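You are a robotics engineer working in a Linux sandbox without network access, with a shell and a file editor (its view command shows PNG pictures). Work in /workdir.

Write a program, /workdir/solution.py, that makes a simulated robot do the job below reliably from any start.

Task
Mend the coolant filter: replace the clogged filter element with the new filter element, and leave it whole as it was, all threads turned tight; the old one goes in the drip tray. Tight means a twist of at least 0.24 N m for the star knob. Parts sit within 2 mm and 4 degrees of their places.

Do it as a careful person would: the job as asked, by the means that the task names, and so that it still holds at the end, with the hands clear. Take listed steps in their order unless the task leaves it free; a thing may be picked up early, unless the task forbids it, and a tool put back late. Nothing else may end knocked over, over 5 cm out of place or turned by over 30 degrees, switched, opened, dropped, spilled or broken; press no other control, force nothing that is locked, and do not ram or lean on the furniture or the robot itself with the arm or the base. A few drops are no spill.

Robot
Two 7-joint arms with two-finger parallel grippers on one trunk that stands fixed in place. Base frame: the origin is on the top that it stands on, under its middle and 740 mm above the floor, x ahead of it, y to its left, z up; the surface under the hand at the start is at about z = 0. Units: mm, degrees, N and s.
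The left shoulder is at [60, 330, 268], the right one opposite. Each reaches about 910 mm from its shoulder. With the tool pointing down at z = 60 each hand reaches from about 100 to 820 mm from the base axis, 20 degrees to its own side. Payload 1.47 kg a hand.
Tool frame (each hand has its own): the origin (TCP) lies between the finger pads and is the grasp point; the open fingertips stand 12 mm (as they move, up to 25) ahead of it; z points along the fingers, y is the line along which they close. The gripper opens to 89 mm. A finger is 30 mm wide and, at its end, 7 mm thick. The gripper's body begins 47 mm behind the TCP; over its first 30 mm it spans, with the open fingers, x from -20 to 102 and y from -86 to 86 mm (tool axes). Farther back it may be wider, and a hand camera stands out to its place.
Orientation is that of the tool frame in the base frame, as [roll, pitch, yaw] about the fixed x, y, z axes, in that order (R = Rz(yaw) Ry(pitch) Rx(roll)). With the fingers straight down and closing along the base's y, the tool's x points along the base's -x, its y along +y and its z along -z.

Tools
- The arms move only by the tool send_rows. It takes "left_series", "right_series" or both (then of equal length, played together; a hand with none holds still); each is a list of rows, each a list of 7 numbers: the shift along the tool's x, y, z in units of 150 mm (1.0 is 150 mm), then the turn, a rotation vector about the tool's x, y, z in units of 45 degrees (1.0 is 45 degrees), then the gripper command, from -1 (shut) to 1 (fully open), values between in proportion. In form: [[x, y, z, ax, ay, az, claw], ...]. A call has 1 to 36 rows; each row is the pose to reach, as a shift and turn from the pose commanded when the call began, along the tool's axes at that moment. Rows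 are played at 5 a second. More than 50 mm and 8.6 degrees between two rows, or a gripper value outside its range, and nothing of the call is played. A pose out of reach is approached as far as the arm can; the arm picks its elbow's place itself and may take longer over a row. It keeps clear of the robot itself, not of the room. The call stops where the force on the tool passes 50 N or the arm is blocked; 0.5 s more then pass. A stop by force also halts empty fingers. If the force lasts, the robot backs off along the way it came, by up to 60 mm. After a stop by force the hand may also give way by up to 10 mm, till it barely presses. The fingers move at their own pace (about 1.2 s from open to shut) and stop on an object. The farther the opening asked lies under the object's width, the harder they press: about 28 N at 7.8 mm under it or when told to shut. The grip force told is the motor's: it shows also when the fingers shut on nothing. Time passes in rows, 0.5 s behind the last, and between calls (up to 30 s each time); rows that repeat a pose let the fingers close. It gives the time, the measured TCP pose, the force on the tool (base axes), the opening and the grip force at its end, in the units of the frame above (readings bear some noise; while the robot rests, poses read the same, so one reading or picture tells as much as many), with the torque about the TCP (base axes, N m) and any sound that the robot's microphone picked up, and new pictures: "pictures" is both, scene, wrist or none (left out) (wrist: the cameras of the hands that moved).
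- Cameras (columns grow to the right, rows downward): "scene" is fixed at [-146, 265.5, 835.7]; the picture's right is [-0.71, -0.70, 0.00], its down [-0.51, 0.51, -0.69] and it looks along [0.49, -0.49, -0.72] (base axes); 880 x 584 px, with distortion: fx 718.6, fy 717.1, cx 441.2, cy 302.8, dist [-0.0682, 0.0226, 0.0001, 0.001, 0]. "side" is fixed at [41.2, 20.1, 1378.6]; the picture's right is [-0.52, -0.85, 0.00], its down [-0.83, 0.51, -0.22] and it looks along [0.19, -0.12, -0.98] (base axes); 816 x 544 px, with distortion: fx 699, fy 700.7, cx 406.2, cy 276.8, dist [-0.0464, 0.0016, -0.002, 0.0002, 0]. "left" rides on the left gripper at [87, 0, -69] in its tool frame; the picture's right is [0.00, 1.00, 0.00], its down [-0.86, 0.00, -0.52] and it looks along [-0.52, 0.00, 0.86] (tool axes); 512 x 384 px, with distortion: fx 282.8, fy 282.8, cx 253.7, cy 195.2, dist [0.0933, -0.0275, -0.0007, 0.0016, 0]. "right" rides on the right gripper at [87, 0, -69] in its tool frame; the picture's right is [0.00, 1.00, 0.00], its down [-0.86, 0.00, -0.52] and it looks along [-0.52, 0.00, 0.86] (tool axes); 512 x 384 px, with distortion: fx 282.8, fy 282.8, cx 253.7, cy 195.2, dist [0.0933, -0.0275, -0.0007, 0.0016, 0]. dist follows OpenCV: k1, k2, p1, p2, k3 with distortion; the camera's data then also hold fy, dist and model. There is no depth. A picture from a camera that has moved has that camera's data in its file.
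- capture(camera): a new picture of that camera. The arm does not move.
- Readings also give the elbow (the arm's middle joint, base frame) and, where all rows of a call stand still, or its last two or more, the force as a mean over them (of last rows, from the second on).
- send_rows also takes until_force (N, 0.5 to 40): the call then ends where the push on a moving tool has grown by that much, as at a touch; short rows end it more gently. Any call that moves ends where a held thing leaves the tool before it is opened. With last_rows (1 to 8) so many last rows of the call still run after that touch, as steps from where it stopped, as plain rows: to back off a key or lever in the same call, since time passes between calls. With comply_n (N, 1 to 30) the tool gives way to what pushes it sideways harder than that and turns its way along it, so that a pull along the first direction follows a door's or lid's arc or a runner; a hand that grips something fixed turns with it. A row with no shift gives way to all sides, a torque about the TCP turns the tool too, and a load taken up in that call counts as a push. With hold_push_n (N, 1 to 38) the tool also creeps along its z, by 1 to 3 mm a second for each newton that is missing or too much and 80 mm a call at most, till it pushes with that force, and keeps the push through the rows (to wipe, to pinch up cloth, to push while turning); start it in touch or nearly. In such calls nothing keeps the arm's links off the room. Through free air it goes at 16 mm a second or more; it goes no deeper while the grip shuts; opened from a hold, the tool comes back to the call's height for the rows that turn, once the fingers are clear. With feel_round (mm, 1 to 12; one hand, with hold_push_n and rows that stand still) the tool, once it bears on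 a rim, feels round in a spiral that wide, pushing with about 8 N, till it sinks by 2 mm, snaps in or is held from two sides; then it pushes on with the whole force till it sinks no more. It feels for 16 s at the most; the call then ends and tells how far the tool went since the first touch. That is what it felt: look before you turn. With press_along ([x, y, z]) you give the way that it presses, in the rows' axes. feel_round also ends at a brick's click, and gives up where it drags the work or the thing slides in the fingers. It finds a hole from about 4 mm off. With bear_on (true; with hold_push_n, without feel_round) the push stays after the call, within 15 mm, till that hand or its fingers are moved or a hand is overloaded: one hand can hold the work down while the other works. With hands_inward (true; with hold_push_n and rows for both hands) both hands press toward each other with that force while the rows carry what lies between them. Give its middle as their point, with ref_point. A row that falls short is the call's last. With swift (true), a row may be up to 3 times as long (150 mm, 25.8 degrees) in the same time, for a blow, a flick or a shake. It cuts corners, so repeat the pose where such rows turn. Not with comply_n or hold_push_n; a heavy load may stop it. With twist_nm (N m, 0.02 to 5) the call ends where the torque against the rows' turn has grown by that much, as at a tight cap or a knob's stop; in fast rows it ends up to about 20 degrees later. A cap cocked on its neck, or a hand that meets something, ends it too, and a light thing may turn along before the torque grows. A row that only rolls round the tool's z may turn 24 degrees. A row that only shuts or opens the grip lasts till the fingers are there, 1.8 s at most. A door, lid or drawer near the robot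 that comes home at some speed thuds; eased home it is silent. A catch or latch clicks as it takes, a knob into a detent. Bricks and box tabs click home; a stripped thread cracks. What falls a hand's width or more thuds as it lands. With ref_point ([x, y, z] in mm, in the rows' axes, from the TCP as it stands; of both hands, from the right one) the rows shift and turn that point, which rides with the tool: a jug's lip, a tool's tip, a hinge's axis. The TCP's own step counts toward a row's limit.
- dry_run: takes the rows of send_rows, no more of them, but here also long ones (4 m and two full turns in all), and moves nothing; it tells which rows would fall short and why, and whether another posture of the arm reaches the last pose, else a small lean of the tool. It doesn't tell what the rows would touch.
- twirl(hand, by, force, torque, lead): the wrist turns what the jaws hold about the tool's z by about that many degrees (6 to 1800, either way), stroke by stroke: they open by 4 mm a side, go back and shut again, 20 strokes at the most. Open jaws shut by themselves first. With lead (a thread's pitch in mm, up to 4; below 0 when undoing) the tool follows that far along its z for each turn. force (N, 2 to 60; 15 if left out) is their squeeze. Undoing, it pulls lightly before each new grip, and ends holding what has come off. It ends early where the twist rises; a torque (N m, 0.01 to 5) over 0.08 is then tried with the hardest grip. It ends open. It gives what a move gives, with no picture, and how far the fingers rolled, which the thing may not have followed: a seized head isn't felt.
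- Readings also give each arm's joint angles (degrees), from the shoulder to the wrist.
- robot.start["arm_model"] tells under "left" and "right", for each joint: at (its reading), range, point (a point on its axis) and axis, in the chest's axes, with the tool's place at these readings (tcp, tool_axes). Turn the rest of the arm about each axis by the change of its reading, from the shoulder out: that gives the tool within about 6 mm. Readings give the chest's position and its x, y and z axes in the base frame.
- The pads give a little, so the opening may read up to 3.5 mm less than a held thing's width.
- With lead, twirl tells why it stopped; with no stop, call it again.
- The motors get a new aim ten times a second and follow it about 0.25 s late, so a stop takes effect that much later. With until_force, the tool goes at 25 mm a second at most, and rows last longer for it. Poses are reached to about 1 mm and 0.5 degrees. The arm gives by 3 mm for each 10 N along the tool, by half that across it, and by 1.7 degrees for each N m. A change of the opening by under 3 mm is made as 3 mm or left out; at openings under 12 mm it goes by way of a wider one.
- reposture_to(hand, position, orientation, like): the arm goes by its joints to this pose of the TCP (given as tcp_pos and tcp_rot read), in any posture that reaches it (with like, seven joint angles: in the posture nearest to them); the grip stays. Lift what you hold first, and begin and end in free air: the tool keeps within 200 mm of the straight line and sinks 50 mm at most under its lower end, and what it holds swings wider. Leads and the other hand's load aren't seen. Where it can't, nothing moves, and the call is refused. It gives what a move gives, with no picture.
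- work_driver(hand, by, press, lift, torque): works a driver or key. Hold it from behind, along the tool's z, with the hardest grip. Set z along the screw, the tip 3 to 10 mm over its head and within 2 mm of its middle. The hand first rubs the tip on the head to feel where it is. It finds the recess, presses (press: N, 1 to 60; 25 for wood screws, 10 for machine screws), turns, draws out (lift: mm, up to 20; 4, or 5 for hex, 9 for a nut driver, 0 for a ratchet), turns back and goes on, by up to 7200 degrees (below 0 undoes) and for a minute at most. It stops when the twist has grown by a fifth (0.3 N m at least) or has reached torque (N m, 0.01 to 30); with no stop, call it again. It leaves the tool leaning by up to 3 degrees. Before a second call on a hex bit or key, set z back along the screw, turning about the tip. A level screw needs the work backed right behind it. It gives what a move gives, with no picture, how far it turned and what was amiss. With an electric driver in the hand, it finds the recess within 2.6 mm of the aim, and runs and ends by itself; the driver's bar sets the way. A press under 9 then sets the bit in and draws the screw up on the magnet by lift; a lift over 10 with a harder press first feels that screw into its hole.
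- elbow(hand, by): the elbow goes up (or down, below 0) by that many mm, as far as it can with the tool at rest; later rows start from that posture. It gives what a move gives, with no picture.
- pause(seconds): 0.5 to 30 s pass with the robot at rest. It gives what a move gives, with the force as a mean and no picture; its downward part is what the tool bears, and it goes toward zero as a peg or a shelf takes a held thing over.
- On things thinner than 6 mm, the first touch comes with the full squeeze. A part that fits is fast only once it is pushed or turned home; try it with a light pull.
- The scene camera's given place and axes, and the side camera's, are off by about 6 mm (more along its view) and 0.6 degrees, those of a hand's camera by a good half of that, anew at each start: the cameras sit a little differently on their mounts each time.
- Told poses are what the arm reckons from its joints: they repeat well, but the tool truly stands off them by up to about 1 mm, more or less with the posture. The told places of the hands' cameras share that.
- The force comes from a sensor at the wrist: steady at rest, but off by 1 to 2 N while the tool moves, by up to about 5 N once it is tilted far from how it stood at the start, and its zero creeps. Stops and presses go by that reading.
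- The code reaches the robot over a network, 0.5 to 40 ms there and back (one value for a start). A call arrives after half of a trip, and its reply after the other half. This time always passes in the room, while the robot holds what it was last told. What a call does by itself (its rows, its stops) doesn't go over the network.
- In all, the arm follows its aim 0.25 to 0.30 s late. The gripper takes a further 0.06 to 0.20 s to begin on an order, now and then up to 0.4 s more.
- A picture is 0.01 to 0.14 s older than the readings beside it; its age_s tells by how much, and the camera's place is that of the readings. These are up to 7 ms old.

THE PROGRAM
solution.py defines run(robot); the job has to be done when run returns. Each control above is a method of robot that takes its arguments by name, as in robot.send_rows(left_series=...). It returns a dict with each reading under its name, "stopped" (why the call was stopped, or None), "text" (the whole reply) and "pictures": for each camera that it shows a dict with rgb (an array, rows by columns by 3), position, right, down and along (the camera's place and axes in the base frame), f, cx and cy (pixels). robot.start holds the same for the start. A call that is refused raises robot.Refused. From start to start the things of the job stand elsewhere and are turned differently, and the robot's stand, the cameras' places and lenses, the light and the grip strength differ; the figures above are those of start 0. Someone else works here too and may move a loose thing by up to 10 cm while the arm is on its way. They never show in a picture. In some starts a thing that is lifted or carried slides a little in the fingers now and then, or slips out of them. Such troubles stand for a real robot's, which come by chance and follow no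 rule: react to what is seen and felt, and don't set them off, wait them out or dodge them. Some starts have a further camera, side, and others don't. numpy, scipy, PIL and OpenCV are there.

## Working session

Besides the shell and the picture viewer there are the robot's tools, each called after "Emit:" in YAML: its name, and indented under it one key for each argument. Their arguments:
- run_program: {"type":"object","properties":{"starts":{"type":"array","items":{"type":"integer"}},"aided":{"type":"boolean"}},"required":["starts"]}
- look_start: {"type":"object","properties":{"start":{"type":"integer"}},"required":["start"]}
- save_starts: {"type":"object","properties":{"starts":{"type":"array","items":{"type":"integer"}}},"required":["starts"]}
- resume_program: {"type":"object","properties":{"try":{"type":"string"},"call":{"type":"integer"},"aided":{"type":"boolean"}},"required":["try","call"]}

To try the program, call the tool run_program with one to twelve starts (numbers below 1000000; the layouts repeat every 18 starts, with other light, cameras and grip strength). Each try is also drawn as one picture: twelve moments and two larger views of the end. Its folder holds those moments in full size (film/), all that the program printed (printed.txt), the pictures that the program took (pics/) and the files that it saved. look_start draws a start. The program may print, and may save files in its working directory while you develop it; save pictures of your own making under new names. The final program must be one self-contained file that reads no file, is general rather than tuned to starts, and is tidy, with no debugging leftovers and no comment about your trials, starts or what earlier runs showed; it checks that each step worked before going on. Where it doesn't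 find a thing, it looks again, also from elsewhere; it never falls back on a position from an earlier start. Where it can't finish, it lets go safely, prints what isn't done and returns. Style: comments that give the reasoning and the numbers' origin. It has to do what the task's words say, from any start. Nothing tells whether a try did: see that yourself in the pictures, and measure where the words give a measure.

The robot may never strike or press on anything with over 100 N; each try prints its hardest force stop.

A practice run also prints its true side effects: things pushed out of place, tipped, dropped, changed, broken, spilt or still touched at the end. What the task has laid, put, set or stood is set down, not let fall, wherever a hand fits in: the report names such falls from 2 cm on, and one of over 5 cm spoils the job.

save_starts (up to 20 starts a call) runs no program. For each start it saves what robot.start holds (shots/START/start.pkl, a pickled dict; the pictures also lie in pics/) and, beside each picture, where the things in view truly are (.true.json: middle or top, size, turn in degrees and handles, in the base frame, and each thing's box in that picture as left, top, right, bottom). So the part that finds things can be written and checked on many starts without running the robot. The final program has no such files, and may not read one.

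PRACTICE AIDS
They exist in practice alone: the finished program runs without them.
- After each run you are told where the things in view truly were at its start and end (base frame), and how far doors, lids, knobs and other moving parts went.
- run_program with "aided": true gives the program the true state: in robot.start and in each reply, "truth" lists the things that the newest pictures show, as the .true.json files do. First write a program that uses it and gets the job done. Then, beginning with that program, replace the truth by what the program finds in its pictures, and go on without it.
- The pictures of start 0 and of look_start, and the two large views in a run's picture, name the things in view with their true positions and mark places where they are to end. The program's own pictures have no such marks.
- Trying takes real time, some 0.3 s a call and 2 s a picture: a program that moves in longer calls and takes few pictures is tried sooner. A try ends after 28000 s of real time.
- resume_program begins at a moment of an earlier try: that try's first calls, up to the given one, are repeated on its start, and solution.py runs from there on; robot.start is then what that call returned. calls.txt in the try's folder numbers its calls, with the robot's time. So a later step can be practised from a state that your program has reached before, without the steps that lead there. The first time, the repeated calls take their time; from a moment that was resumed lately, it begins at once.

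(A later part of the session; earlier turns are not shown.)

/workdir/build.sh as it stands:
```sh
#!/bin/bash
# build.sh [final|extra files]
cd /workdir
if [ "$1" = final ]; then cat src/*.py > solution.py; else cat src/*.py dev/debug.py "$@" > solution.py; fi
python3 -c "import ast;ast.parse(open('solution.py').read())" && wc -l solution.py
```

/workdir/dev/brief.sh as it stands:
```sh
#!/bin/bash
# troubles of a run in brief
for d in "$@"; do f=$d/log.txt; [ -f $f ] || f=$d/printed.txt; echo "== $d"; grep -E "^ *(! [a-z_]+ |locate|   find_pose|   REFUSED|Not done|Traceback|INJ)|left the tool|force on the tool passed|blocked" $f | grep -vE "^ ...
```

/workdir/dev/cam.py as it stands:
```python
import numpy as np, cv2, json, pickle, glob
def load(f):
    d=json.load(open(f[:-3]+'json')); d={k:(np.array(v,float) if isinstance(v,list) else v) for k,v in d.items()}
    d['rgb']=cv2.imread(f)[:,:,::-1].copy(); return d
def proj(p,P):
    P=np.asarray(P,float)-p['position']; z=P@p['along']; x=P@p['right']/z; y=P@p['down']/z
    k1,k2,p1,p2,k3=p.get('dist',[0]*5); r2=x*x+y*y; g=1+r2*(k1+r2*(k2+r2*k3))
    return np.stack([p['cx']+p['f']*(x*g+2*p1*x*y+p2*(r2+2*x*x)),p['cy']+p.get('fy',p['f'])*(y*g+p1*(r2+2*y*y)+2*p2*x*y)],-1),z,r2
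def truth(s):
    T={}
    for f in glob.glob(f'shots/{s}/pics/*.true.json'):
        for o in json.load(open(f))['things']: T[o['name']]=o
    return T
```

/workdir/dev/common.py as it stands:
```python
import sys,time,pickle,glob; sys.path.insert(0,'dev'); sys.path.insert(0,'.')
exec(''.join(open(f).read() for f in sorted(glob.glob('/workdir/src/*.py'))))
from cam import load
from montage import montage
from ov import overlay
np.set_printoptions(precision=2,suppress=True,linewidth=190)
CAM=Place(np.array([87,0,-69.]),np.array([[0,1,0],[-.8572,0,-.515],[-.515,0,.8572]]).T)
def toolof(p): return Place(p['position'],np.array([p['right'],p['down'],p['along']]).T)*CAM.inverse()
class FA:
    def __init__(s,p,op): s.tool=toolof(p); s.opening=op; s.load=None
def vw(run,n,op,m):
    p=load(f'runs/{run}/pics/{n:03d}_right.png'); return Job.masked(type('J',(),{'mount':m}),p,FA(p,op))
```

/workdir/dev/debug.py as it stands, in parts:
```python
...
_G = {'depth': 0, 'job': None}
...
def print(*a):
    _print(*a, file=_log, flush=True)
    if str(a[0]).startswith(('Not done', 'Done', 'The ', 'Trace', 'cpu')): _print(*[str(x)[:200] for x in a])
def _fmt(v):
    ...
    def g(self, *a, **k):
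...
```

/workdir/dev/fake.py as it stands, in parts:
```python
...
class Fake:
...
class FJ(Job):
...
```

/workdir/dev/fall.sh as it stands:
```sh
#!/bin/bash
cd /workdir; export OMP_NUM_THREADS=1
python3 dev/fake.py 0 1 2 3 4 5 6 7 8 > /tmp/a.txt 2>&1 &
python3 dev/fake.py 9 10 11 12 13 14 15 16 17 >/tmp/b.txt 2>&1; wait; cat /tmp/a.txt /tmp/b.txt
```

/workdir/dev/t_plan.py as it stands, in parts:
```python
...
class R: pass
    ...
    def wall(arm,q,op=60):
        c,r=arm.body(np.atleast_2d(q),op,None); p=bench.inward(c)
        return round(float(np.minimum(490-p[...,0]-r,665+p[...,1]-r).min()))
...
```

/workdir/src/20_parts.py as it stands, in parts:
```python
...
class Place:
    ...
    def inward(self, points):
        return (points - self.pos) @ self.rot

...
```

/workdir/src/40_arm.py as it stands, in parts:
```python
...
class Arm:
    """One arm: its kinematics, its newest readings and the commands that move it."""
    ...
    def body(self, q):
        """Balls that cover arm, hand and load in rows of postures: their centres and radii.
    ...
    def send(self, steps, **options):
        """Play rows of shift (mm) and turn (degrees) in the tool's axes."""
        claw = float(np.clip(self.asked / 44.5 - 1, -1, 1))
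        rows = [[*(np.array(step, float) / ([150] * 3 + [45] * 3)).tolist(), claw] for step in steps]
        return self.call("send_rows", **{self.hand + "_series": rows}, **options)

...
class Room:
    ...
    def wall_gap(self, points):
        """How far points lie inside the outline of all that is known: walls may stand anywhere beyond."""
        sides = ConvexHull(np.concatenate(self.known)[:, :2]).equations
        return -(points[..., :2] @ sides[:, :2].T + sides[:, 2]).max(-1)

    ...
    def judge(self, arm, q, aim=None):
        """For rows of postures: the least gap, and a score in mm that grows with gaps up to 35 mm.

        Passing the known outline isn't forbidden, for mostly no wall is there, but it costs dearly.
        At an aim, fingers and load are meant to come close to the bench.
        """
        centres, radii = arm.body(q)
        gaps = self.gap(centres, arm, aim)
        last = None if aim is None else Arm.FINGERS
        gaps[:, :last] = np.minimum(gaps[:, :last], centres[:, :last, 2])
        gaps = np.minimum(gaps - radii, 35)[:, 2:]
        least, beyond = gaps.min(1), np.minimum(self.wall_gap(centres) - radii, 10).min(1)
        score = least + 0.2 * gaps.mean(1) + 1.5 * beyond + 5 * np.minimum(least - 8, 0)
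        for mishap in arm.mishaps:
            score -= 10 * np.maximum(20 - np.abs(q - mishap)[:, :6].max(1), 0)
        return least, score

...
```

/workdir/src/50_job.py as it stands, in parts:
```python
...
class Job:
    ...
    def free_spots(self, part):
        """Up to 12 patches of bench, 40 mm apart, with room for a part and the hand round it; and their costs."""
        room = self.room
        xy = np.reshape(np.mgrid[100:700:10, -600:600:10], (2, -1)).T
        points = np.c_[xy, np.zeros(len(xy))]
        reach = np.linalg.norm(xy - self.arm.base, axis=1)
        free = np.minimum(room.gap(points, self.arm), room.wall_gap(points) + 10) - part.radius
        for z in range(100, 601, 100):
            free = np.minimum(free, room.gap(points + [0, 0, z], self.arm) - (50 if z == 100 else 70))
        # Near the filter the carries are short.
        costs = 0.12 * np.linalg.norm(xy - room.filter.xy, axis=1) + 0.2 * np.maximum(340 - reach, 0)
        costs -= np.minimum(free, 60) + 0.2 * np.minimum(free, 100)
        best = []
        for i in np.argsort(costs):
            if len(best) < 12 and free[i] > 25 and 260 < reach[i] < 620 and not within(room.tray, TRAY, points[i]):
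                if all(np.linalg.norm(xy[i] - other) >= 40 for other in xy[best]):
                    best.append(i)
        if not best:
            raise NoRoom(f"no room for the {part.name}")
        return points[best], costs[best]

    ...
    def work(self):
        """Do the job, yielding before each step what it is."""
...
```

```bash
cd /workdir && cat > dev/t_w.py <<'E'
exec(open('dev/fake.py').read().split("if __name__")[0])
_t=Fake.track
def track(s,arm,qs,fly=False):
    c,r=arm.body(np.atleast_2d(qs)); p=s.bench.inward(c); g=np.minimum(490-p[...,0]-r,665+p[...,1]-r)
    if g.min()<18: print('  ',s.stage,arm.hand,g.min(1).round(),'known',(s.job.room.wall_gap(c)-r).min(1).round()[[0,-1]],int(g.min(0).argmin()),np.atleast_2d(qs)[0].round(),np.atleast_2d(qs)[-1].round())
    _t(s,arm,qs,fly)
Fake.track=track
np.set_printoptions(precision=0,linewidth=250)
for n in map(int,sys.argv[1:]):
    print(n); rb=Fake(n); j=FJ(rb); rb.job=j; j.nudge=np.zeros(2); list(j.work())
E
python3 dev/t_w.py 12 14 4 2 | tr -s ' ' | sed 's/\. / /g' | cut -c1-200 | head -40
```

```text
12
 cal right [-12 11 35 54 75 97 117 135 153 171.] known [-26 127.] 6 [ 66 -50 -35 124 -26 100 -142.] [ 65 -14 0 115 0 79 100.]
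14
 cal right [20 13 8 10 19 28 31 34 38 41.] known [14 21.] 5 [ 5 -57 19 177 44 67 113.] [ 48 11 20 142 41 33 99.]
 carry star knob right [65 59 53 47 42 36 30 25 19 13.] known [59 8.] 3 [102 -4 -29 129 -3 55 67.] [ 97 -14 -34 135 -11 57 -10.]
 carry star knob right [13 15 16 18 20 22 24 25 25 24.] known [ 8 19.] 3 [ 97 -14 -34 135 -11 57 -10.] [ 75 -11 -30 144 -8 46 -63.]
 carry filter housing right [31 25 20 16 13 11 9 6 5 4.] known [25 -1.] 5 [ 51 -14 9 134 19 57 30.] [ 28 -32 20 145 28 64 3.]
 carry filter housing right [ 4 5 6 9 12 17 21 21 21 20.] known [-1 15.] 5 [ 28 -32 20 145 28 64 3.] [ 4 -51 31 156 38 72 -24.]
 carry filter housing right [37 38 40 42 45 47 43 32 21 10.] known [23 -5.] 18 [-42 -51 46 162 40 66 -75.] [ -63 -33 50 156 32 51 -100.]
 carry filter housing right [10.] known [-5 -5.] 18 [-62 -27 50 158 30 44 -97.] [-62 -27 50 158 30 44 -97.]
 carry filter housing right [10.] known [-5 -5.] 18 [-61 -21 50 159 26 38 -94.] [-61 -21 50 159 26 38 -94.]
 carry filter housing right [10.] known [-5 -5.] 18 [-61 -21 50 159 26 38 -94.] [-61 -21 50 159 26 38 -94.]
 carry filter housing right [10.] known [-5 -5.] 18 [-61 -21 50 159 26 38 -94.] [-61 -21 50 159 26 38 -94.]
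 carry filter housing right [10.] known [-9 -9.] 18 [-61 -24 50 158 28 41 -96.] [-61 -24 50 158 28 41 -96.]
 carry filter housing right [10.] known [-9 -9.] 18 [ -63 -33 50 156 32 51 -100.] [ -63 -33 50 156 32 51 -100.]
 pick pressure plate right [10.] known [-9 -9.] 18 [ -63 -33 50 156 32 51 -100.] [ -63 -33 50 156 32 51 -100.]
 pick pressure plate right [10.] known [-9 -9.] 18 [ -63 -33 50 156 32 51 -100.] [ -63 -33 50 156 32 51 -100.]
 pick pressure plate right [10 31 45 40 36 32 29 26 23 22.] known [-5 17.] 18 [ -63 -33 50 156 32 51 -100.] [-13 -60 35 171 41 68 -47.]
 pick pressure plate right [22 20 20 21 22 16 16 15 21 32.] known [17 27.] 3 [-13 -60 35 171 41 68 -47.] [ 50 -14 19 144 16 46 48.]
 carry clogged element right [22 21 20 19 19 19 19 17 16 16.] known [17 10.] 5 [ 41 -19 22 150 15 47 55.] [ 23 -32 23 156 18 54 34.]
 carry clogged element right [16 16 16 17 19 21 21 21 21 20.] known [10 15.] 5 [ 23 -32 23 156 18 54 34.] [ 5 -44 24 162 20 60 13.]
 carry pressure plate right [34 35 37 39 41 43 37 28 19 10.] known [13 5.] 3 [ 38 -2 0 151 -12 23 -141.] [ 61 -17 -2 146 -5 44 -50.]
 carry pressure plate right [10 13 15 18 21 24 26 29 32 36.] known [ 5 30.] 3 [ 61 -17 -2 146 -5 44 -50.] [ 68 -11 -2 139 3 45 29.]
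 pick filter housing right [71 65 51 39 29 21 16 13 9 6.] known [66 1.] 5 [ 77 -1 2 129 8 44 80.] [ 30 -28 16 152 21 53 17.]
 pick filter housing right [ 6 6 9 16 21 20 20 21 22 23.] known [ 1 18.] 5 [ 30 -28 16 152 21 53 17.] [-17 -55 29 174 35 61 -46.]
 pick filter housing right [23 24 25 26 28 29 31 29 16 0.] known [18 -9.] 12 [-17 -55 29 174 35 61 -46.] [-41 -30 25 153 15 56 -87.]
 pick filter housing right [-0.] known [-9 -9.] 12 [-40 -28 25 154 15 52 -87.] [-40 -28 25 154 15 52 -87.]
 pick filter housing right [-3.] known [-9 -9.] 12 [-38 -21 25 158 13 42 -85.] [-38 -21 25 158 13 42 -85.]
 pick filter housing right [-4.] known [-9 -9.] 12 [-38 -20 25 159 13 41 -85.] [-38 -20 25 159 13 41 -85.]
 pick filter housing right [-4.] known [-9 -9.] 12 [-38 -20 25 159 13 41 -85.] [-38 -20 25 159 13 41 -85.]
 pick filter housing right [-4.] known [-9 -9.] 12 [-38 -20 25 159 13 40 -84.] [-38 -20 25 159 13 40 -84.]
 pick filter housing right [-6.] known [-11 -11.] 12 [-38 -16 25 160 12 36 -84.] [-38 -16 25 160 12 36 -84.]
 pick filter housing right [-6.] known [-11 -11.] 12 [-38 -16 25 160 11 35 -83.] [-38 -16 25 160 11 35 -83.]
 pick filter housing right [-6.] known [-11 -11.] 12 [-38 -16 25 160 11 35 -83.] [-38 -16 25 160 11 35 -83.]
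 pick filter housing right [-6.] known [-11 -11.] 12 [-38 -16 25 160 11 35 -83.] [-38 -16 25 160 11 35 -83.]
 pick filter housing right [-5.] known [-10 -10.] 12 [-38 -18 25 159 12 38 -84.] [-38 -18 25 159 12 38 -84.]
 pick filter housing right [-2.] known [-7 -7.] 12 [-39 -24 25 157 14 46 -86.] [-39 -24 25 157 14 46 -86.]
 carry filter housing right [-2 7 17 26 28 27 26 25 24 23.] known [ -7 -18.] 12 [-39 -24 25 157 14 46 -86.] [-17 -26 25 157 16 47 -56.]
 carry filter housing right [20 21 21 22 22 23 24 23 20 16.] known [15 11.] 3 [ 6 -28 25 158 18 48 -27.] [ 28 -30 26 158 20 49 2.]
 carry filter housing right [16 14 12 11 10 10 11 11 13 14.] known [11 9.] 3 [ 28 -30 26 158 20 49 2.] [ 47 -19 16 145 15 52 25.]
```

```bash
cd /workdir && python3 - <<'E'
def rep(a,b):
    global s
    assert s.count(a)==1,(s.count(a),a)
    s=s.replace(a,b)
p='src/50_job.py'; s=open(p).read()
rep('''        # Near the filter the carries are short.
        costs = 0.12 * np.linalg.norm(xy - room.filter.xy, axis=1) + 0.2 * np.maximum(340 - reach, 0)
''','''        # Near the filter the carries are short; the wrist needs 120 mm from a wall.
        costs = 0.12 * np.linalg.norm(xy - room.filter.xy, axis=1) + 0.2 * np.maximum(340 - reach, 0)
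        costs += 0.6 * np.maximum(120 - room.wall_gap(points), 0)
''')
open(p,'w').write(s)
p='src/40_arm.py'; s=open(p).read()
rep("+ 1.5 * beyond +","+ 2 * beyond +")
open(p,'w').write(s)
E
timeout 550 dev/fall.sh 2>&1 | cut -c1-220
```

```text
0 ok wall (80, 'carry clogged element', 'B', 21) gap  short 0 moves 45 views 3+4 kn(310,-70) co(350,-170) ho(340,-270) pl(260,110) el(481,-351) 8
1 ok wall (24, 'cal', 'R', 5) gap (9, 'carry pressure plate') short 0 moves 57 views 3+4 kn(270,-50) co(330,30) ho(180,-10) pl(360,-90) el(457,-250) 13
2 ok wall (12, 'cal', 'R', 5) gap  short 0 moves 64 views 3+4 kn(270,-50) co(190,0) ho(360,0) pl(120,110) el(446,-247) 15
3 ok wall (31, 'cal', 'R', 5) gap  short 0 moves 64 views 3+4 kn(259,-49) co(190,0) ho(349,-149) pl(339,-9) el(611,-200) 15
4 ok wall (11, 'cal', 'R', 5) gap  short 0 moves 53 views 3+4 kn(220,20) co(330,-40) ho(240,-90) pl(410,-80) el(444,-237) 12
5 ok wall (43, 'cal', 'R', 5) gap  short 0 moves 64 views 3+4 kn(310,-90) co(330,50) ho(120,110) pl(340,140) el(449,-217) 15
6 ok wall (127, 'idle', 'B', 21) gap  short 0 moves 49 views 3+4 kn(320,-90) co(210,80) ho(320,-200) pl(290,-10) el(379,-391) el(180,-59)L 8
7 ok wall (54, 'cal', 'R', 5) gap  short 0 moves 66 views 3+4 kn(340,-50) co(320,-140) ho(110,110) pl(400,-300) el(469,-108) 13
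8 ok wall (170, 'idle', 'B', 1) gap  short 0 moves 55 views 3+4 kn(410,-100) co(290,-70) ho(280,30) pl(380,-390) el(524,-274) 12
9 ok wall (101, 'carry clogged element', 'B', 21) gap  short 0 moves 58 views 3+4 kn(320,-90) co(360,-180) ho(290,-10) pl(250,-150) el(459,-401) el(180,-9)L 12
10 ok wall (154, 'pick new element', 'B', 21) gap  short 0 moves 58 views 3+4 kn(440,-400) co(390,-70) ho(460,-150) pl(280,-70) el(770,-332) 12
11 ok wall (154, 'idle', 'B', 21) gap  short 0 moves 46 views 3+4 kn(330,-59) co(200,60) ho(330,-170) pl(270,10) el(377,-464) el(180,-110)L 8
12 ok wall (-12, 'cal', 'R', 6) gap (10, 'carry pressure plate') short 0 moves 55 views 3+4 kn(120,110) co(330,-60) ho(200,180) pl(320,-210) el(549,-333) 13
13 ok wall (58, 'carry clogged element', 'R', 3) gap  short 0 moves 63 views 3+4 kn(300,-50) co(340,-130) ho(400,-289) pl(300,-209) el(170,-114) 13
14 ok wall (-2, 'cal', 'R', 5) gap (6, 'cal') short 0 moves 100 views 3+4 kn(320,-150) co(260,-160) ho(370,-210) pl(320,-410) el(270,-286) el(80,190)L 18
15 ok wall (20, 'cal', 'R', 6) gap  short 0 moves 54 views 3+4 kn(310,-70) co(330,-170) ho(190,120) pl(280,10) el(472,-241) 12
16 ok wall (113, 'cal', 'R', 27) gap  short 0 moves 57 views 3+4 kn(310,-20) co(220,170) ho(300,70) pl(320,-120) el(396,-367) 11
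17 ok wall (120, 'idle', 'B', 1) gap  short 0 moves 53 views 3+4 kn(400,-380) co(420,-280) ho(350,-520) pl(500,-360) el(735,-401) 11
```

```bash
cd /workdir && cat > dev/inject.py <<'E'

# ======== development only: let parts fall on purpose, to exercise the recovery
_assume = Arm.assume
def _inj(self, q):
    rng = _G.setdefault('rng', np.random.default_rng(int(self.robot.start['pictures']['scene']['rgb'].sum())))
    _assume(self, q)
    if self.load and _G.get('inj', 0) < INJ_MAX and _G.get('n', 0) > _G.get('next', 0) and rng.random() < INJ_P:
        _G['inj'] = _G.get('inj', 0) + 1; _G['next'] = _G['n'] + 70
        load, self.load = self.load, None
        print('INJ', _fmt(load[0]), _fmt(self.tool))
        tilt = rng.choice([-1, 1]) * rng.uniform(5, 30)
        rows = [[0, 0, -2 * k, 0, tilt * k / 5, 0] for k in range(1, 6)]
        self.send(rows); self.asked = self.gripped + 8; self.send([np.zeros(6)] * 2)
        self.asked = 0; self.send([[0, 0, 0, 0, -tilt * k / 5, 0] for k in range(1, 6)])
        self.load = load
        self.send([np.zeros(6)])
INJ_MAX, INJ_P = 3, 0.13
Arm.assume = _inj
E
./build.sh dev/inject.py
```

```text
1556 solution.py
```

Emit:
run_program:
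  starts: [103,104,107,111,112,113,114,115,116,117,118,119]
  aided: true

```text
start 103: the program ran to its end; ended at 931 s after 377 calls; force stops 0; side effects: none; picture: runs/025_start103/film.png
truly, at the start (base frame, mm): new filter element middle [222.0, 52.0, 28.0], turned 164.0 degrees; filter housing middle [130.0, 140.0, 71.0], turned -90.0 degrees; sealing collar middle [130.0, 140.0, 116.0], turned -90.0 degrees; star knob middle [130.0, 140.0, 132.0], turned -90.0 degrees; tray top [170.0, -114.0, 4.0], turned 116.0 degrees; leaflet middle [502.0, 93.0, 133.0], turned -88.0 degrees; drip tray middle [170.0, -114.0, 15.0], turned 116.0 degrees
truly, at the end (base frame, mm): new filter element middle [130.0, 140.0, 64.0], turned -175.0 degrees; filter housing middle [130.0, 140.0, 71.0], turned -89.0 degrees; sealing collar middle [130.0, 140.0, 117.0], turned -141.0 degrees; star knob middle [130.0, 140.0, 132.0], turned 92.0 degrees; clogged filter element middle [168.0, -116.0, 32.0], turned -130.0 degrees; tray top [170.0, -114.0, 4.0], turned 116.0 degrees; drip tray middle [170.0, -114.0, 15.0], turned 116.0 degrees; leaflet middle [502.0, 93.0, 133.0], turned -88.0 degrees
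Done: the new element is in, the knob is tight and the clogged element is in the tray.
cpu 26

start 104: the program ran to its end; ended at 1118 s after 277 calls; force stops 0; side effects: cf plate on the floor; picture: runs/025_start104/film.png
truly, at the start (base frame, mm): new filter element middle [132.0, -69.0, 28.0], turned 150.0 degrees; filter housing middle [80.0, 190.0, 71.0], turned -90.0 degrees; star knob middle [80.0, 190.0, 132.0], turned -90.0 degrees; tray top [270.0, -286.0, 4.0], turned -69.0 degrees; leaflet middle [314.0, 316.0, 133.0], turned -87.0 degrees; drip tray middle [270.0, -286.0, 15.0], turned -69.0 degrees
truly, at the end (base frame, mm): new filter element middle [132.0, -69.0, 28.0], turned 150.0 degrees; filter housing middle [331.0, -128.0, 41.0], turned -10.0 degrees; sealing collar middle [241.0, -138.0, 5.0], turned -42.0 degrees; star knob middle [170.0, 0.0, 14.0], turned 63.0 degrees; clogged filter element middle [80.0, 190.0, 64.0], turned -90.0 degrees; tray top [265.0, -281.0, 4.0], turned -68.0 degrees; drip tray middle [265.0, -281.0, 15.0], turned -68.0 degrees
Not done: taking the pressure plate off and all that follows it, because the pressure plate is nowhere to be seen.
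cpu 28

start 107: the program ran to its end; ended at 755 s after 266 calls; force stops 0; side effects: none; picture: runs/025_start107/film.png
truly, at the start (base frame, mm): new filter element middle [230.0, -129.0, 28.0], turned 137.0 degrees; filter housing middle [276.0, -233.0, 71.0], turned -45.0 degrees; sealing collar middle [276.0, -233.0, 116.0], turned -45.0 degrees; star knob middle [276.0, -233.0, 132.0], turned -45.0 degrees; tray top [735.0, -401.0, 4.0], turned -47.0 degrees; leaflet middle [412.0, -35.0, 133.0], turned -41.0 degrees
truly, at the end (base frame, mm): new filter element middle [276.0, -233.0, 64.0], turned 73.0 degrees; filter housing middle [276.0, -233.0, 71.0], turned -45.0 degrees; sealing collar middle [275.0, -233.0, 117.0], turned 16.0 degrees; star knob middle [276.0, -233.0, 132.0], turned 93.0 degrees; clogged filter element middle [732.0, -395.0, 32.0], turned 33.0 degrees; tray top [735.0, -401.0, 4.0], turned -47.0 degrees; leaflet middle [412.0, -35.0, 133.0], turned -41.0 degrees
Done: the new element is in, the knob is tight and the clogged element is in the tray.
cpu 15

start 111: the program ran to its end; ended at 781 s after 362 calls; force stops 0; side effects: none; picture: runs/025_start111/film.png
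truly, at the start (base frame, mm): new filter element middle [327.0, 100.0, 28.0], turned 120.0 degrees; filter housing middle [230.0, 140.0, 71.0], turned -90.0 degrees; sealing collar middle [230.0, 140.0, 116.0], turned -90.0 degrees; star knob middle [230.0, 140.0, 132.0], turned -90.0 degrees; tray top [612.0, -201.0, 4.0], turned -74.0 degrees; leaflet middle [559.0, 139.0, 133.0], turned -103.0 degrees
truly, at the end (base frame, mm): new filter element middle [366.0, 91.0, 28.0], turned 164.0 degrees; pressure plate middle [341.0, -9.0, 7.0], turned -90.0 degrees; filter housing middle [315.0, -70.0, 41.0], turned -77.0 degrees; sealing collar middle [192.0, 0.0, 5.0], turned -120.0 degrees; star knob middle [260.0, -50.0, 11.0], turned -90.0 degrees; clogged filter element middle [309.0, 260.0, 28.0], turned 71.0 degrees; tray top [120.0, 204.0, 9.0], turned -62.0 degrees; drip tray middle [120.0, 204.0, 20.0], turned -62.0 degrees; leaflet middle [559.0, 139.0, 133.0], turned -103.0 degrees
Not done: putting the clogged element in the tray and all that follows it, because the right arm would meet the robot.
cpu 39

start 112: the program ran to its end; ended at 846 s after 304 calls; force stops 0; side effects: none; picture: runs/025_start112/film.png
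truly, at the start (base frame, mm): new filter element middle [337.0, 109.0, 28.0], turned -145.0 degrees; filter housing middle [180.0, 190.0, 71.0], turned -90.0 degrees; sealing collar middle [180.0, 190.0, 116.0], turned -90.0 degrees; star knob middle [180.0, 190.0, 132.0], turned -90.0 degrees; tray top [444.0, -237.0, 4.0], turned -93.0 degrees; leaflet middle [516.0, 246.0, 133.0], turned -85.0 degrees; drip tray middle [444.0, -237.0, 15.0], turned -93.0 degrees
truly, at the end (base frame, mm): new filter element middle [180.0, 190.0, 64.0], turned -104.0 degrees; filter housing middle [180.0, 190.0, 71.0], turned -80.0 degrees; star knob middle [180.0, 190.0, 132.0], turned -25.0 degrees; clogged filter element middle [446.0, -241.0, 32.0], turned -170.0 degrees; tray top [444.0, -237.0, 4.0], turned -93.0 degrees; leaflet middle [516.0, 246.0, 133.0], turned -85.0 degrees
Done: the new element is in, the knob is tight and the clogged element is in the tray.
cpu 20

start 113: the program ran to its end; ended at 561 s after 205 calls; force stops 0; side effects: cf bowl on the floor; picture: runs/025_start113/film.png
truly, at the start (base frame, mm): new filter element middle [229.0, 2.0, 28.0], turned 141.0 degrees; filter housing middle [230.0, 140.0, 71.0], turned -90.0 degrees; sealing collar middle [230.0, 140.0, 116.0], turned -90.0 degrees; star knob middle [230.0, 140.0, 132.0], turned -90.0 degrees; tray top [449.0, -217.0, 4.0], turned -121.0 degrees; leaflet middle [493.0, 123.0, 133.0], turned -90.0 degrees; drip tray middle [449.0, -217.0, 15.0], turned -121.0 degrees
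truly, at the end (base frame, mm): new filter element middle [285.0, -57.0, 28.0], turned -158.0 degrees; pressure plate middle [230.0, 140.0, 99.0], turned -90.0 degrees; filter housing middle [-768.0, -291.0, -711.0], turned -7.0 degrees; sealing collar middle [330.0, 50.0, 5.0], turned -110.0 degrees; star knob middle [300.0, -99.0, 11.0], turned -120.0 degrees; clogged filter element middle [230.0, 140.0, 64.0], turned -90.0 degrees; tray top [449.0, -217.0, 4.0], turned -121.0 degrees; drip tray middle [449.0, -217.0, 15.0], turned -121.0 degrees; leaflet middle [493.0, 123.0, 133.0], turned -90.0 degrees
Not done: taking the filter housing off and all that follows it, because the filter housing is nowhere to be seen.
cpu 12

start 114: the program ran to its end; ended at 1031 s after 458 calls; force stops 0; side effects: none; picture: runs/025_start114/film.png
truly, at the start (base frame, mm): new filter element middle [148.0, -184.0, 28.0], turned 83.0 degrees; filter housing middle [180.0, -60.0, 71.0], turned -90.0 degrees; sealing collar middle [180.0, -60.0, 116.0], turned -90.0 degrees; star knob middle [180.0, -60.0, 132.0], turned -90.0 degrees; tray top [379.0, -391.0, 4.0], turned -125.0 degrees; leaflet middle [499.0, -43.0, 133.0], turned -82.0 degrees; drip tray middle [379.0, -391.0, 15.0], turned -125.0 degrees
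truly, at the end (base frame, mm): new filter element middle [148.0, -184.0, 28.0], turned 83.0 degrees; filter housing middle [180.0, -60.0, 71.0], turned -90.0 degrees; sealing collar middle [180.0, -60.0, 117.0], turned -90.0 degrees; star knob middle [244.0, -96.0, 15.0], turned -119.0 degrees; tray top [379.0, -391.0, 4.0], turned -125.0 degrees
Not done: taking the star knob off and all that follows it, because the star knob is nowhere to be seen.
cpu 96

start 115: the program ran to its end; ended at 1079 s after 464 calls; force stops 0; side effects: cf clogged was dropped, not set down; picture: runs/025_start115/film.png
truly, at the start (base frame, mm): new filter element middle [222.0, -70.0, 28.0], turned 30.0 degrees; filter housing middle [230.0, 140.0, 71.0], turned -90.0 degrees; sealing collar middle [230.0, 140.0, 116.0], turned -90.0 degrees; star knob middle [230.0, 140.0, 132.0], turned -90.0 degrees; tray top [469.0, -108.0, 4.0], turned -104.0 degrees; drip tray middle [469.0, -108.0, 15.0], turned -104.0 degrees; leaflet middle [445.0, 278.0, 133.0], turned -106.0 degrees
truly, at the end (base frame, mm): 
Done: the new element is in, the knob is tight and the clogged element is in the tray.
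cpu 34

start 116: the program ran to its end; ended at 1247 s after 540 calls; force stops 0; side effects: none; picture: runs/025_start116/film.png
truly, at the start (base frame, mm): new filter element middle [290.0, -309.0, 28.0], turned -116.0 degrees; filter housing middle [347.0, -233.0, 71.0], turned -45.0 degrees; sealing collar middle [347.0, -233.0, 116.0], turned -45.0 degrees; star knob middle [347.0, -233.0, 132.0], turned -45.0 degrees; tray top [524.0, -274.0, 4.0], turned -67.0 degrees; leaflet middle [576.0, 0.0, 133.0], turned -48.0 degrees; drip tray middle [524.0, -274.0, 15.0], turned -67.0 degrees
truly, at the end (base frame, mm): new filter element middle [346.0, -233.0, 64.0], turned 38.0 degrees; filter housing middle [346.0, -233.0, 71.0], turned -19.0 degrees; sealing collar middle [347.0, -234.0, 117.0], turned -25.0 degrees; star knob middle [347.0, -233.0, 132.0], turned 32.0 degrees; clogged filter element middle [520.0, -266.0, 32.0], turned -65.0 degrees; tray top [524.0, -274.0, 4.0], turned -67.0 degrees; drip tray middle [524.0, -274.0, 15.0], turned -67.0 degrees; leaflet middle [576.0, 0.0, 133.0], turned -48.0 degrees
Done: the new element is in, the knob is tight and the clogged element is in the tray.
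cpu 35

start 117: the program ran to its end; ended at 1002 s after 378 calls; force stops 0; side effects: none; picture: runs/025_start117/film.png
truly, at the start (base frame, mm): new filter element middle [100.0, -136.0, 28.0], turned 125.0 degrees; filter housing middle [180.0, -10.0, 71.0], turned -90.0 degrees; sealing collar middle [180.0, -10.0, 116.0], turned -90.0 degrees; star knob middle [180.0, -10.0, 132.0], turned -90.0 degrees; tray top [459.0, -401.0, 4.0], turned -66.0 degrees; leaflet middle [522.0, 75.0, 133.0], turned -87.0 degrees; drip tray middle [459.0, -401.0, 15.0], turned -66.0 degrees
truly, at the end (base frame, mm): new filter element middle [180.0, -10.0, 64.0], turned 165.0 degrees; filter housing middle [180.0, -10.0, 71.0], turned -110.0 degrees; sealing collar middle [180.0, -10.0, 117.0], turned -80.0 degrees; star knob middle [180.0, -10.0, 132.0], turned 115.0 degrees; leaflet middle [522.0, 75.0, 133.0], turned -87.0 degrees
Done: the new element is in, the knob is tight and the clogged element is in the tray.
cpu 28

start 118: the program ran to its end; ended at 719 s after 246 calls; force stops 0; side effects: none; picture: runs/025_start118/film.png
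truly, at the start (base frame, mm): new filter element middle [523.0, -256.0, 28.0], turned 141.0 degrees; filter housing middle [347.0, -233.0, 71.0], turned -45.0 degrees; sealing collar middle [347.0, -233.0, 116.0], turned -45.0 degrees; star knob middle [347.0, -233.0, 132.0], turned -45.0 degrees; tray top [770.0, -332.0, 4.0], turned -39.0 degrees; leaflet middle [611.0, -6.0, 133.0], turned -49.0 degrees
truly, at the end (base frame, mm): new filter element middle [347.0, -233.0, 64.0], turned 157.0 degrees; filter housing middle [346.0, -233.0, 71.0], turned -25.0 degrees; sealing collar middle [347.0, -234.0, 117.0], turned -11.0 degrees; star knob middle [347.0, -233.0, 132.0], turned 154.0 degrees; clogged filter element middle [779.0, -323.0, 32.0], turned -49.0 degrees; tray top [770.0, -332.0, 4.0], turned -39.0 degrees; leaflet middle [611.0, -6.0, 133.0], turned -49.0 degrees
Done: the new element is in, the knob is tight and the clogged element is in the tray.
cpu 15

start 119: the program ran to its end; ended at 572 s after 243 calls; force stops 0; side effects: none; picture: runs/025_start119/film.png
truly, at the start (base frame, mm): new filter element middle [220.0, -236.0, 28.0], turned 160.0 degrees; filter housing middle [180.0, -110.0, 71.0], turned -90.0 degrees; sealing collar middle [180.0, -110.0, 116.0], turned -90.0 degrees; star knob middle [180.0, -110.0, 132.0], turned -90.0 degrees; tray top [377.0, -464.0, 4.0], turned -88.0 degrees; leaflet middle [535.0, -81.0, 133.0], turned -97.0 degrees; drip tray middle [377.0, -464.0, 15.0], turned -88.0 degrees
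truly, at the end (base frame, mm): new filter element middle [313.0, -102.0, 21.0], turned 127.0 degrees; pressure plate middle [242.0, 33.0, 7.0], turned -70.0 degrees; filter housing middle [322.0, -159.0, 41.0], turned -100.0 degrees; sealing collar middle [149.0, 26.0, 5.0], turned -97.0 degrees; star knob middle [321.0, -49.0, 11.0], turned -90.0 degrees; clogged filter element middle [384.0, -469.0, 32.0], turned -150.0 degrees; tray top [377.0, -464.0, 4.0], turned -88.0 degrees; leaflet middle [535.0, -81.0, 133.0], turned -97.0 degrees; drip tray middle [377.0, -464.0, 15.0], turned -88.0 degrees
Not done: fitting the new element and all that follows it, because the new element is nowhere to be seen.
cpu 13
```

```bash
cd /workdir; N=24 W=150 dev/brief.sh runs/025_start{111,114,119} | grep -v REFUSED
```

```text
== runs/025_start111
INJ OLD P(602.3 -184.8 327.2 y60 t0.5)
 ! bring_over Lost the clogged element slipped out
! discard Lost the clogged element slipped out
   find_pose 1 3 views [ 631.6 -145.6] (0.63 P(613.8 -164.1 21.6 y-133 t56.6)) 
locate OLD = None P(613.8 -164.1 21.6 y-133 t56.6) mid [ 629.8 -147.1   37.1] az 47 TRUE clogged e[628, -148, 36]/-110/59
! park Lost the clogged element may not stand as it should
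   find_pose 2 3 views [-248.   476.9] (0.00 None) 
   find_pose 3 5 views [-98.9 -92.8] (0.40 P(-152.3 -89.4 20.3 y173 t89.9)) 
   find_pose 4 3 views [-131.9   89.1] (0.38 P(-95.3 75.5 21.5 y19 t90.0)) 
   find_pose 5 3 views [147.  114.8] (0.56 P(128.5 128.8 20.8 y102 t90.0)) 
   find_pose 6 4 views [122.4 102. ] (0.65 P(129.8 97.8 -0.0 y-113 t0.0)) 
locate OLD = None P(129.8 97.8 0.0 y0 t0.0) mid [129.8  97.8  28. ] az 0 TRUE clogged e[127, 98, 28]/-36/0
 ! bring_over NoRoom the right arm would meet the robot
! discard NoRoom the right arm would meet the robot
INJ OLD P(256.0 127.1 290.2 y-45 t27.2)
 ! bring_over Lost the clogged element slipped out
! park Lost the clogged element slipped out
   find_pose 7 3 views [-167.9  422.9] (0.00 None) 
   find_pose 8 4 views [378.4  36.4] (0.69 P(377.4 69.7 21.1 y90 t90.0)) 
locate OLD = None P(377.4 69.7 21.1 y90 t90.0) mid [377.4  41.7  21.1] az -90 TRUE clogged e[375, 41, 21]/-1/90
! park Lost the clogged element may not stand as it should
   find_pose 9 4 views [173. -91.] (0.90 P(172.9 -90.9 -0.4 y19 t0.0)) 
locate OLD = None P(172.9 -90.9 0.0 y0 t0.0) mid [172.9 -90.9  28. ] az 0 TRUE clogged e[171, -90, 28]/-125/0
== runs/025_start114
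INJ KNOB P(310.2 -110.5 75.9 y30 t0.7)
 ! bring_over Lost the star knob slipped out
! park Lost the star knob slipped out
   find_pose 1 4 views [ 730.5 -399.4] (0.50 P(726.1 -393.2 8.7 y168 t50.1)) 
   find_pose 2 5 views [-189.9  183.9] (0.31 P(-205.7 192.9 0.5 y34 t0.0)) 
   find_pose 3 4 views [230.3 -90.7] (0.57 P(238.4 -96.6 23.2 y70 t0.0)) 
   find_pose 4 4 views [-217.9  -46.9] (0.24 P(-195.4 -50.1 0.5 y25 t0.0)) 
   find_pose 5 3 views [-244.5 -457.8] (0.17 P(-253.7 -419.4 7.9 y-57 t50.0)) 
   find_pose 6 9 views [ 677.8 -575.3] (0.34 P(687.4 -584.5 7.5 y150 t49.9)) 
   find_pose 7 9 views [-141.8  267.2] (0.52 P(-156.2 255.1 21.4 y-141 t0.6)) 
! locate Trouble the star knob is nowhere to be seen
   find_pose 8 3 views [-312.5  143. ] (0.26 P(-327.9 149.6 7.3 y59 t50.0)) 
   find_pose 9 4 views [-213.3  368. ] (0.27 P(-200.4 379.6 8.2 y-66 t49.9)) 
   find_pose 10 3 views [-310.9  179.1] (0.30 P(-332.6 205.6 18.2 y-12 t89.9)) 
   find_pose 11 3 views [-335.1  239.7] (0.29 P(-350.2 228.5 8.2 y25 t50.1)) 
   find_pose 12 3 views [ -37.2 -104.1] (0.00 None) 
== runs/025_start119
INJ COLLAR P(210.5 50.3 72.9 y60 t0.4)
 ! bring_over Lost the sealing collar slipped out
! park Lost the sealing collar slipped out
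   find_pose 1 4 views [146.5  25.1] (0.78 P(147.1 24.9 -0.7 y14 t0.0)) 
locate COLLAR = None P(147.1 24.9 0.0 y0 t0.0) mid [147.1  24.9   4.5] az 0 TRUE sealing c[149, 26, 5]/-97/0
INJ NEW P(265.4 -135.8 212.7 y34 t9.8)
 ! bring_over Lost the new element slipped out
! thread Lost the new element slipped out
! locate Trouble the new element is nowhere to be seen
! locate Trouble the new element is nowhere to be seen
! locate Trouble the new element is nowhere to be seen
! locate Trouble the new element is nowhere to be seen
Not done: fitting the new element and all that follows it, because the new element is nowhere to be seen.
```

```bash
cd /workdir && N=40 W=140 dev/brief.sh runs/025_start{103,104,107,112,113,115,116,117,118} | grep -vE "REFUSED|find_pose|^! (park|thread|discard|screw_on) Lost.*slipped|bring_over Lost"
```

```text
== runs/025_start103
INJ COLLAR P(272.2 22.9 123.2 y70 t1.0)
locate COLLAR = None P(295.4 59.2 11.0 y39 t89.8) mid [298.8  62.1  11. ] az 39 TRUE sealing c[300, 62, 11]/-41/90
INJ PLATE P(221.0 69.4 149.5 y67 t2.1)
locate PLATE = None P(214.1 54.1 0.0 y0 t0.0) mid [214.1  54.1   7. ] az 0 TRUE pressure [215, 54, 7]/-76/0
! park Lost the sealing collar may not stand as it should
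locate COLLAR = None P(214.9 29.1 0.0 y0 t0.0) mid [214.9  29.1   4.5] az 0 TRUE sealing c[216, 28, 5]/-154/180
INJ COLLAR P(166.1 83.5 163.5 y80 t0.1)
locate COLLAR = None P(213.8 14.4 0.0 y0 t0.0) mid [213.8  14.4   4.5] az 0 TRUE sealing c[215, 14, 5]/-160/180
== runs/025_start104
 ! unscrew Lost the knob does not come off
locate KNOB = None P(79.6 189.2 121.0 y0 t0.0) mid [ 79.6 189.2 131.9] az 0 TRUE star knob[80, 190, 135]/-53/0
INJ KNOB P(213.7 -18.2 115.2 y37 t2.9)
locate KNOB = None P(175.2 -8.7 6.6 y127 t50.0) mid [170.2  -2.   13.6] az 127 TRUE star knob[170, 0, 14]/63/51
! locate Trouble the pressure plate is nowhere to be seen
! locate Trouble the pressure plate is nowhere to be seen
! locate Trouble the pressure plate is nowhere to be seen
! locate Trouble the pressure plate is nowhere to be seen
Not done: taking the pressure plate off and all that follows it, because the pressure plate is nowhere to be seen.
== runs/025_start107
INJ COLLAR P(419.0 -290.1 71.6 y0 t0.3)
  #60 send_rows t267 P(419.1 -289.9 81.9 y0 t20.7) op 0.0 F [0.3 0.2 0.2] stopped in row 5 (right hand): the held thing left the tool  
locate COLLAR = None P(449.5 -290.2 0.0 y0 t0.0) mid [ 449.5 -290.2    4.5] az 0 TRUE sealing c[450, -289, 5]/-122/180
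== runs/025_start112
! park Lost the star knob may not stand as it should
locate KNOB = None P(219.3 19.8 0.0 y0 t0.0) mid [219.3  19.8  10.9] az 0 TRUE star knob[220, 20, 11]/150/0
INJ COLLAR P(280.7 85.6 123.4 y70 t0.0)
locate COLLAR = None P(292.1 95.5 0.0 y0 t0.0) mid [292.1  95.5   4.5] az 0 TRUE sealing c[294, 96, 5]/-99/0
== runs/025_start113
INJ HOUSING P(231.3 50.2 376.2 y67 t0.1)
! locate Trouble the filter housing is nowhere to be seen
! locate Trouble the filter housing is nowhere to be seen
! locate Trouble the filter housing is nowhere to be seen
! locate Trouble the filter housing is nowhere to be seen
Not done: taking the filter housing off and all that follows it, because the filter housing is nowhere to be seen.
== runs/025_start115
INJ OLD P(344.3 16.5 309.6 y46 t0.1)
locate OLD = None P(284.8 -21.2 20.8 y-146 t89.9) mid [308.1  -5.7  20.9] az 34 TRUE clogged e[308, -6, 21]/-56/90
! park Lost the clogged element may not stand as it should
locate OLD = None P(404.2 -327.5 20.1 y90 t90.0) mid [ 404.  -299.5   20.1] az 90 TRUE clogged e[404, -300, 21]/-180/90
! park Lost the clogged element may not stand as it should
locate OLD = None P(399.0 -338.2 0.0 y0 t0.0) mid [ 399.  -338.2   28. ] az 0 TRUE 
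INJ OLD P(465.9 -110.2 154.0 y0 t0.2)
locate OLD = None P(448.3 -124.1 4.2 y-151 t0.0) mid [ 448.3 -124.1   32.2] az 29 TRUE clogged e[450, -125, 32]/-89/180
INJ HOUSING P(184.2 80.5 234.4 y67 t0.2)
locate HOUSING = None P(44.4 -252.7 28.9 y54 t89.8) mid [  68.2 -219.3   29. ] az 54 TRUE housing[71, -217, 29]/142/90
! park Lost the filter housing may not stand as it should
locate HOUSING = None P(219.3 -27.9 0.0 y0 t0.0) mid [219.3 -27.9  41. ] az 0 TRUE 
== runs/025_start116
locate HOUSING = None P(348.1 -233.7 30.0 y0 t0.0) mid [ 348.1 -233.7   71. ] az 0 TRUE housing[346, -233, 71]/-46/0
locate PLATE = None P(345.4 -83.6 0.0 y0 t0.0) mid [345.4 -83.6   7. ] az 0 TRUE pressure [344, -83, 7]/-16/0
INJ PLATE P(373.4 -88.6 134.4 y-7 t0.5)
locate PLATE = None P(453.7 -72.6 13.1 y159 t0.1) mid [453.7 -72.6   6.1] az 159 TRUE pressure [452, -72, 7]/-175/180
 ! bring_over NoRoom the hand has no room
! park Lost the pressure plate may not stand as it should
locate PLATE = None P(339.0 45.5 13.0 y47 t0.0) mid [339.   45.5   6. ] az -133 TRUE pressure [338, 46, 7]/49/180
locate PLATE = None P(378.7 9.0 0.0 y0 t0.0) mid [378.7   9.    7. ] az 0 TRUE pressure [377, 9, 7]/38/0
 ! reach_for Trouble things keep being moved
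INJ HOUSING P(348.6 -233.7 231.1 y20 t0.1)
locate HOUSING = None P(348.1 -233.7 48.0 y0 t0.0) mid [ 348.1 -233.7   89. ] az 0 TRUE housing[352, -234, 91]/-24/14
 ! start_thread Trouble the knob does not catch the thread
! screw_on Trouble the knob does not catch the thread
 ! start_thread Trouble the knob does not catch the thread
! screw_on Trouble the knob does not catch the thread
INJ KNOB P(389.5 -166.8 145.7 y-5 t1.4)
locate KNOB = None P(361.3 -74.3 22.4 y-153 t0.1) mid [361.3 -74.3  11.5] az -153 TRUE star knob[359, -74, 11]/168/180
! park Lost the star knob may not stand as it should
locate KNOB = None P(404.7 -89.4 17.3 y-61 t90.0) mid [410.  -98.9  17.3] az -61 TRUE star knob[409, -99, 17]/29/90
 ! bring_over NoRoom the hand has no room
! park Lost the star knob may not stand as it should
locate KNOB = None P(315.8 -43.1 0.0 y0 t0.0) mid [315.8 -43.1  10.9] az 0 TRUE star knob[314, -43, 11]/-90/0
== runs/025_start117
INJ KNOB P(319.3 -70.1 76.0 y60 t0.5)
locate KNOB = None P(315.0 -47.9 17.3 y64 t90.0) mid [319.8 -38.1  17.3] az 64 TRUE star knob[320, -36, 17]/63/90
locate OLD = None P(179.9 -11.4 36.0 y0 t0.0) mid [179.9 -11.4  64. ] az 0 TRUE clogged e[180, -10, 64]/-61/0
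! park Lost the star knob may not stand as it should
locate KNOB = None P(318.6 -69.3 0.0 y0 t0.0) mid [318.6 -69.3  10.9] az 0 TRUE star knob[319, -68, 11]/-91/0
INJ KNOB P(180.5 -12.0 189.6 y40 t0.2)
 ! start_thread Lost the star knob slipped out
locate KNOB = None P(395.0 108.7 6.7 y35 t49.6) mid [401.8 113.5  13.7] az 35 TRUE star knob[402, 116, 14]/109/51
! park Lost the star knob may not stand as it should
locate KNOB = None P(321.7 -73.3 0.0 y0 t0.0) mid [321.7 -73.3  10.9] az 0 TRUE star knob[322, -72, 11]/-28/0
== runs/025_start118
```

```bash
cd /workdir && grep -A32 "INJ OLD P(465" runs/025_start115/log.txt | cut -c1-170; echo; grep -A24 -m1 "> start_thread" runs/025_start116/log.txt | cut -c1-200
```

```text
INJ OLD P(465.9 -110.2 154.0 y0 t0.2)
  #208 send_rows t511 P(466.1 -109.6 164.2 y0 t20.6) op 50.0 F [0.  0.2 0.1]  ['heard: thud'] 
 ! bring_over Lost the clogged element slipped out
! discard Lost the clogged element slipped out
> locate OLD call 211
      SEEN clogged filter element [450.0, -125.0, 32.0] tilt 180 None
   find_pose 4 4 views [ 449.4 -126.1] (0.79 P(448.3 -124.1 4.2 y-151 t0.0)) 
locate OLD = None P(448.3 -124.1 4.2 y-151 t0.0) mid [ 448.3 -124.1   32.2] az 29 TRUE clogged e[450, -125, 32]/-89/180
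> pick OLD call 230
 reach_for OLD = None P(448.3 -124.1 4.2 y-151 t0.0) q[ 18  11  10 134  -3  35  21] lean 0
> park call 238
 bring_over .. .. (-0.00) 45.18 30 = P(400.5 -299.8 60.3 y0 t0.3)  q[  6 -13  -2 153  -1  40   6]
  #242 send_rows t567 P(401.0 -299.6 60.2 y0 t0.1) op 41.6 F [-0.1  0.1  0.2] stopped in row 11 TOUCH  
 lower P(400.5 -299.8 60.3 y0 t0.3) = -0.06 
 let_go = P(400.8 -299.8 -0.0 y-160 t0.3) 
> pick OLD call 244
      SEEN clogged filter element [402.0, -299.0, 28.0] tilt 180 None
   lastlook OLD match 0.91 shift [-0.4  0. ]
 reach_for OLD = None P(400.4 -298.1 0.0 y-160 t0.0) q[  6  -5  -1 155   0  30   5] lean 0
> discard call 253
 bring_over ([ 466.9 -109.6    4. ]) (0) (0 10 -10 20) 90 = P(467.3 -109.4 64.6 y-20 t0.0)  q[ 29   4   0 125   0  51  48]
  #259 send_rows t590 P(467.5 -109.2 64.5 y-20 t0.2) op 41.6 F [-0.2  0.1  0.4] stopped in row 11 TOUCH  
 lower P(467.3 -109.4 64.6 y-20 t0.0) = -0.07 
 let_go = P(466.9 -109.2 4.0 y180 t0.3) 
Fitting the new element
> pick NEW call 262
   lastlook NEW match 0.80 shift [-0.4  0. ]
 reach_for NEW = None P(220.1 -68.7 0.0 y0 t0.0) q[  2 -22  63 160  36  35  13] lean -0
> thread call 271
 bring_over ([229.9 140.8  36. ]) (0) (0) 117 = P(229.9 140.8 95.9 y80 t0.3)  q[ 69   7   1 112   0  62 -10]
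  #277 send_rows t620 P(229.7 140.8 143.5 y80 t0.2) op 41.6 F [-0.2 -0.4 -0.4] stopped in row 3 TOUCH  
  #278 send_rows t621 P(230.1 140.8 142.8 y80 t0.2) op 41.6 F [ 0.   0.  -0.6] stopped in row 4 TOUCH  
 lower P(229.9 140.8 95.9 y80 t0.3) 102 = 46.93 

 > start_thread call 351
  bring_over ([ 348.1 -233.7  128. ]) (0) (0) 30 = P(348.4 -233.3 158.7 y20 t0.2)  q[ 18 -31   1 152   0  59  -2]
   #355 send_rows t795 P(348.7 -232.6 157.8 y20 t0.4) op 34.0 F [-0.3  0.4  0.3] stopped in row 11 TOUCH  
  lower P(348.4 -233.3 158.7 y20 t0.2) = -0.93 
  #356 send_rows t797 P(349.0 -232.7 155.7 y-40 t0.1) op 34.0 F [0.8 1.1 1.9]   
   #359 send_rows t804 P(348.5 -232.8 158.0 y20 t0.4) op 34.0 F [-0.6  0.3  0. ] stopped in row 11 TOUCH  
  lower P(348.4 -233.3 158.7 y20 t0.2) = -0.73 
  #360 send_rows t806 P(348.4 -233.2 156.3 y-40 t0.8) op 34.0 F [1.1 1.9 1.5]   
   #363 send_rows t814 P(348.5 -232.8 158.0 y20 t0.1) op 34.0 F [-0.2  0.1  0.2] stopped in row 11 TOUCH  
  lower P(348.4 -233.3 158.7 y20 t0.2) = -0.73 
  #364 send_rows t816 P(348.7 -232.9 155.9 y-40 t0.2) op 34.0 F [0.8 1.6 1.3]   
 ! start_thread Trouble the knob does not catch the thread
! screw_on Trouble the knob does not catch the thread
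> park call 366
 bring_over .. .. (0.00) 45.14 30 = P(410.2 -99.6 30.7 y30 t0.2)  q[ 34   5   0 139   0  36   3]
  #371 send_rows t828 P(410.7 -99.3 30.9 y30 t0.1) op 34.0 F [ 0.1 -0.5  0.6] stopped in row 11 TOUCH  
 lower P(410.2 -99.6 30.7 y30 t0.2) = 0.17 
 let_go = P(410.4 -99.8 0.2 y-150 t0.4) 
> pick KNOB call 373
      SEEN star knob [410.0, -97.0, 14.0] tilt 51 None
   lastlook KNOB match 0.76 shift None
 reach_for KNOB = None P(413.5 -98.2 0.0 y-150 t0.0) q[ 32  13   1 139   0  28   4] lean 0
> screw_on call 381
 > start_thread call 381
  bring_over ([ 348.1 -233.7  128. ]) (0) (0) 30 = P(348.4 -233.4 158.9 y20 t0.0)  q[ 17 -31   1 152   1  59  -2]
```

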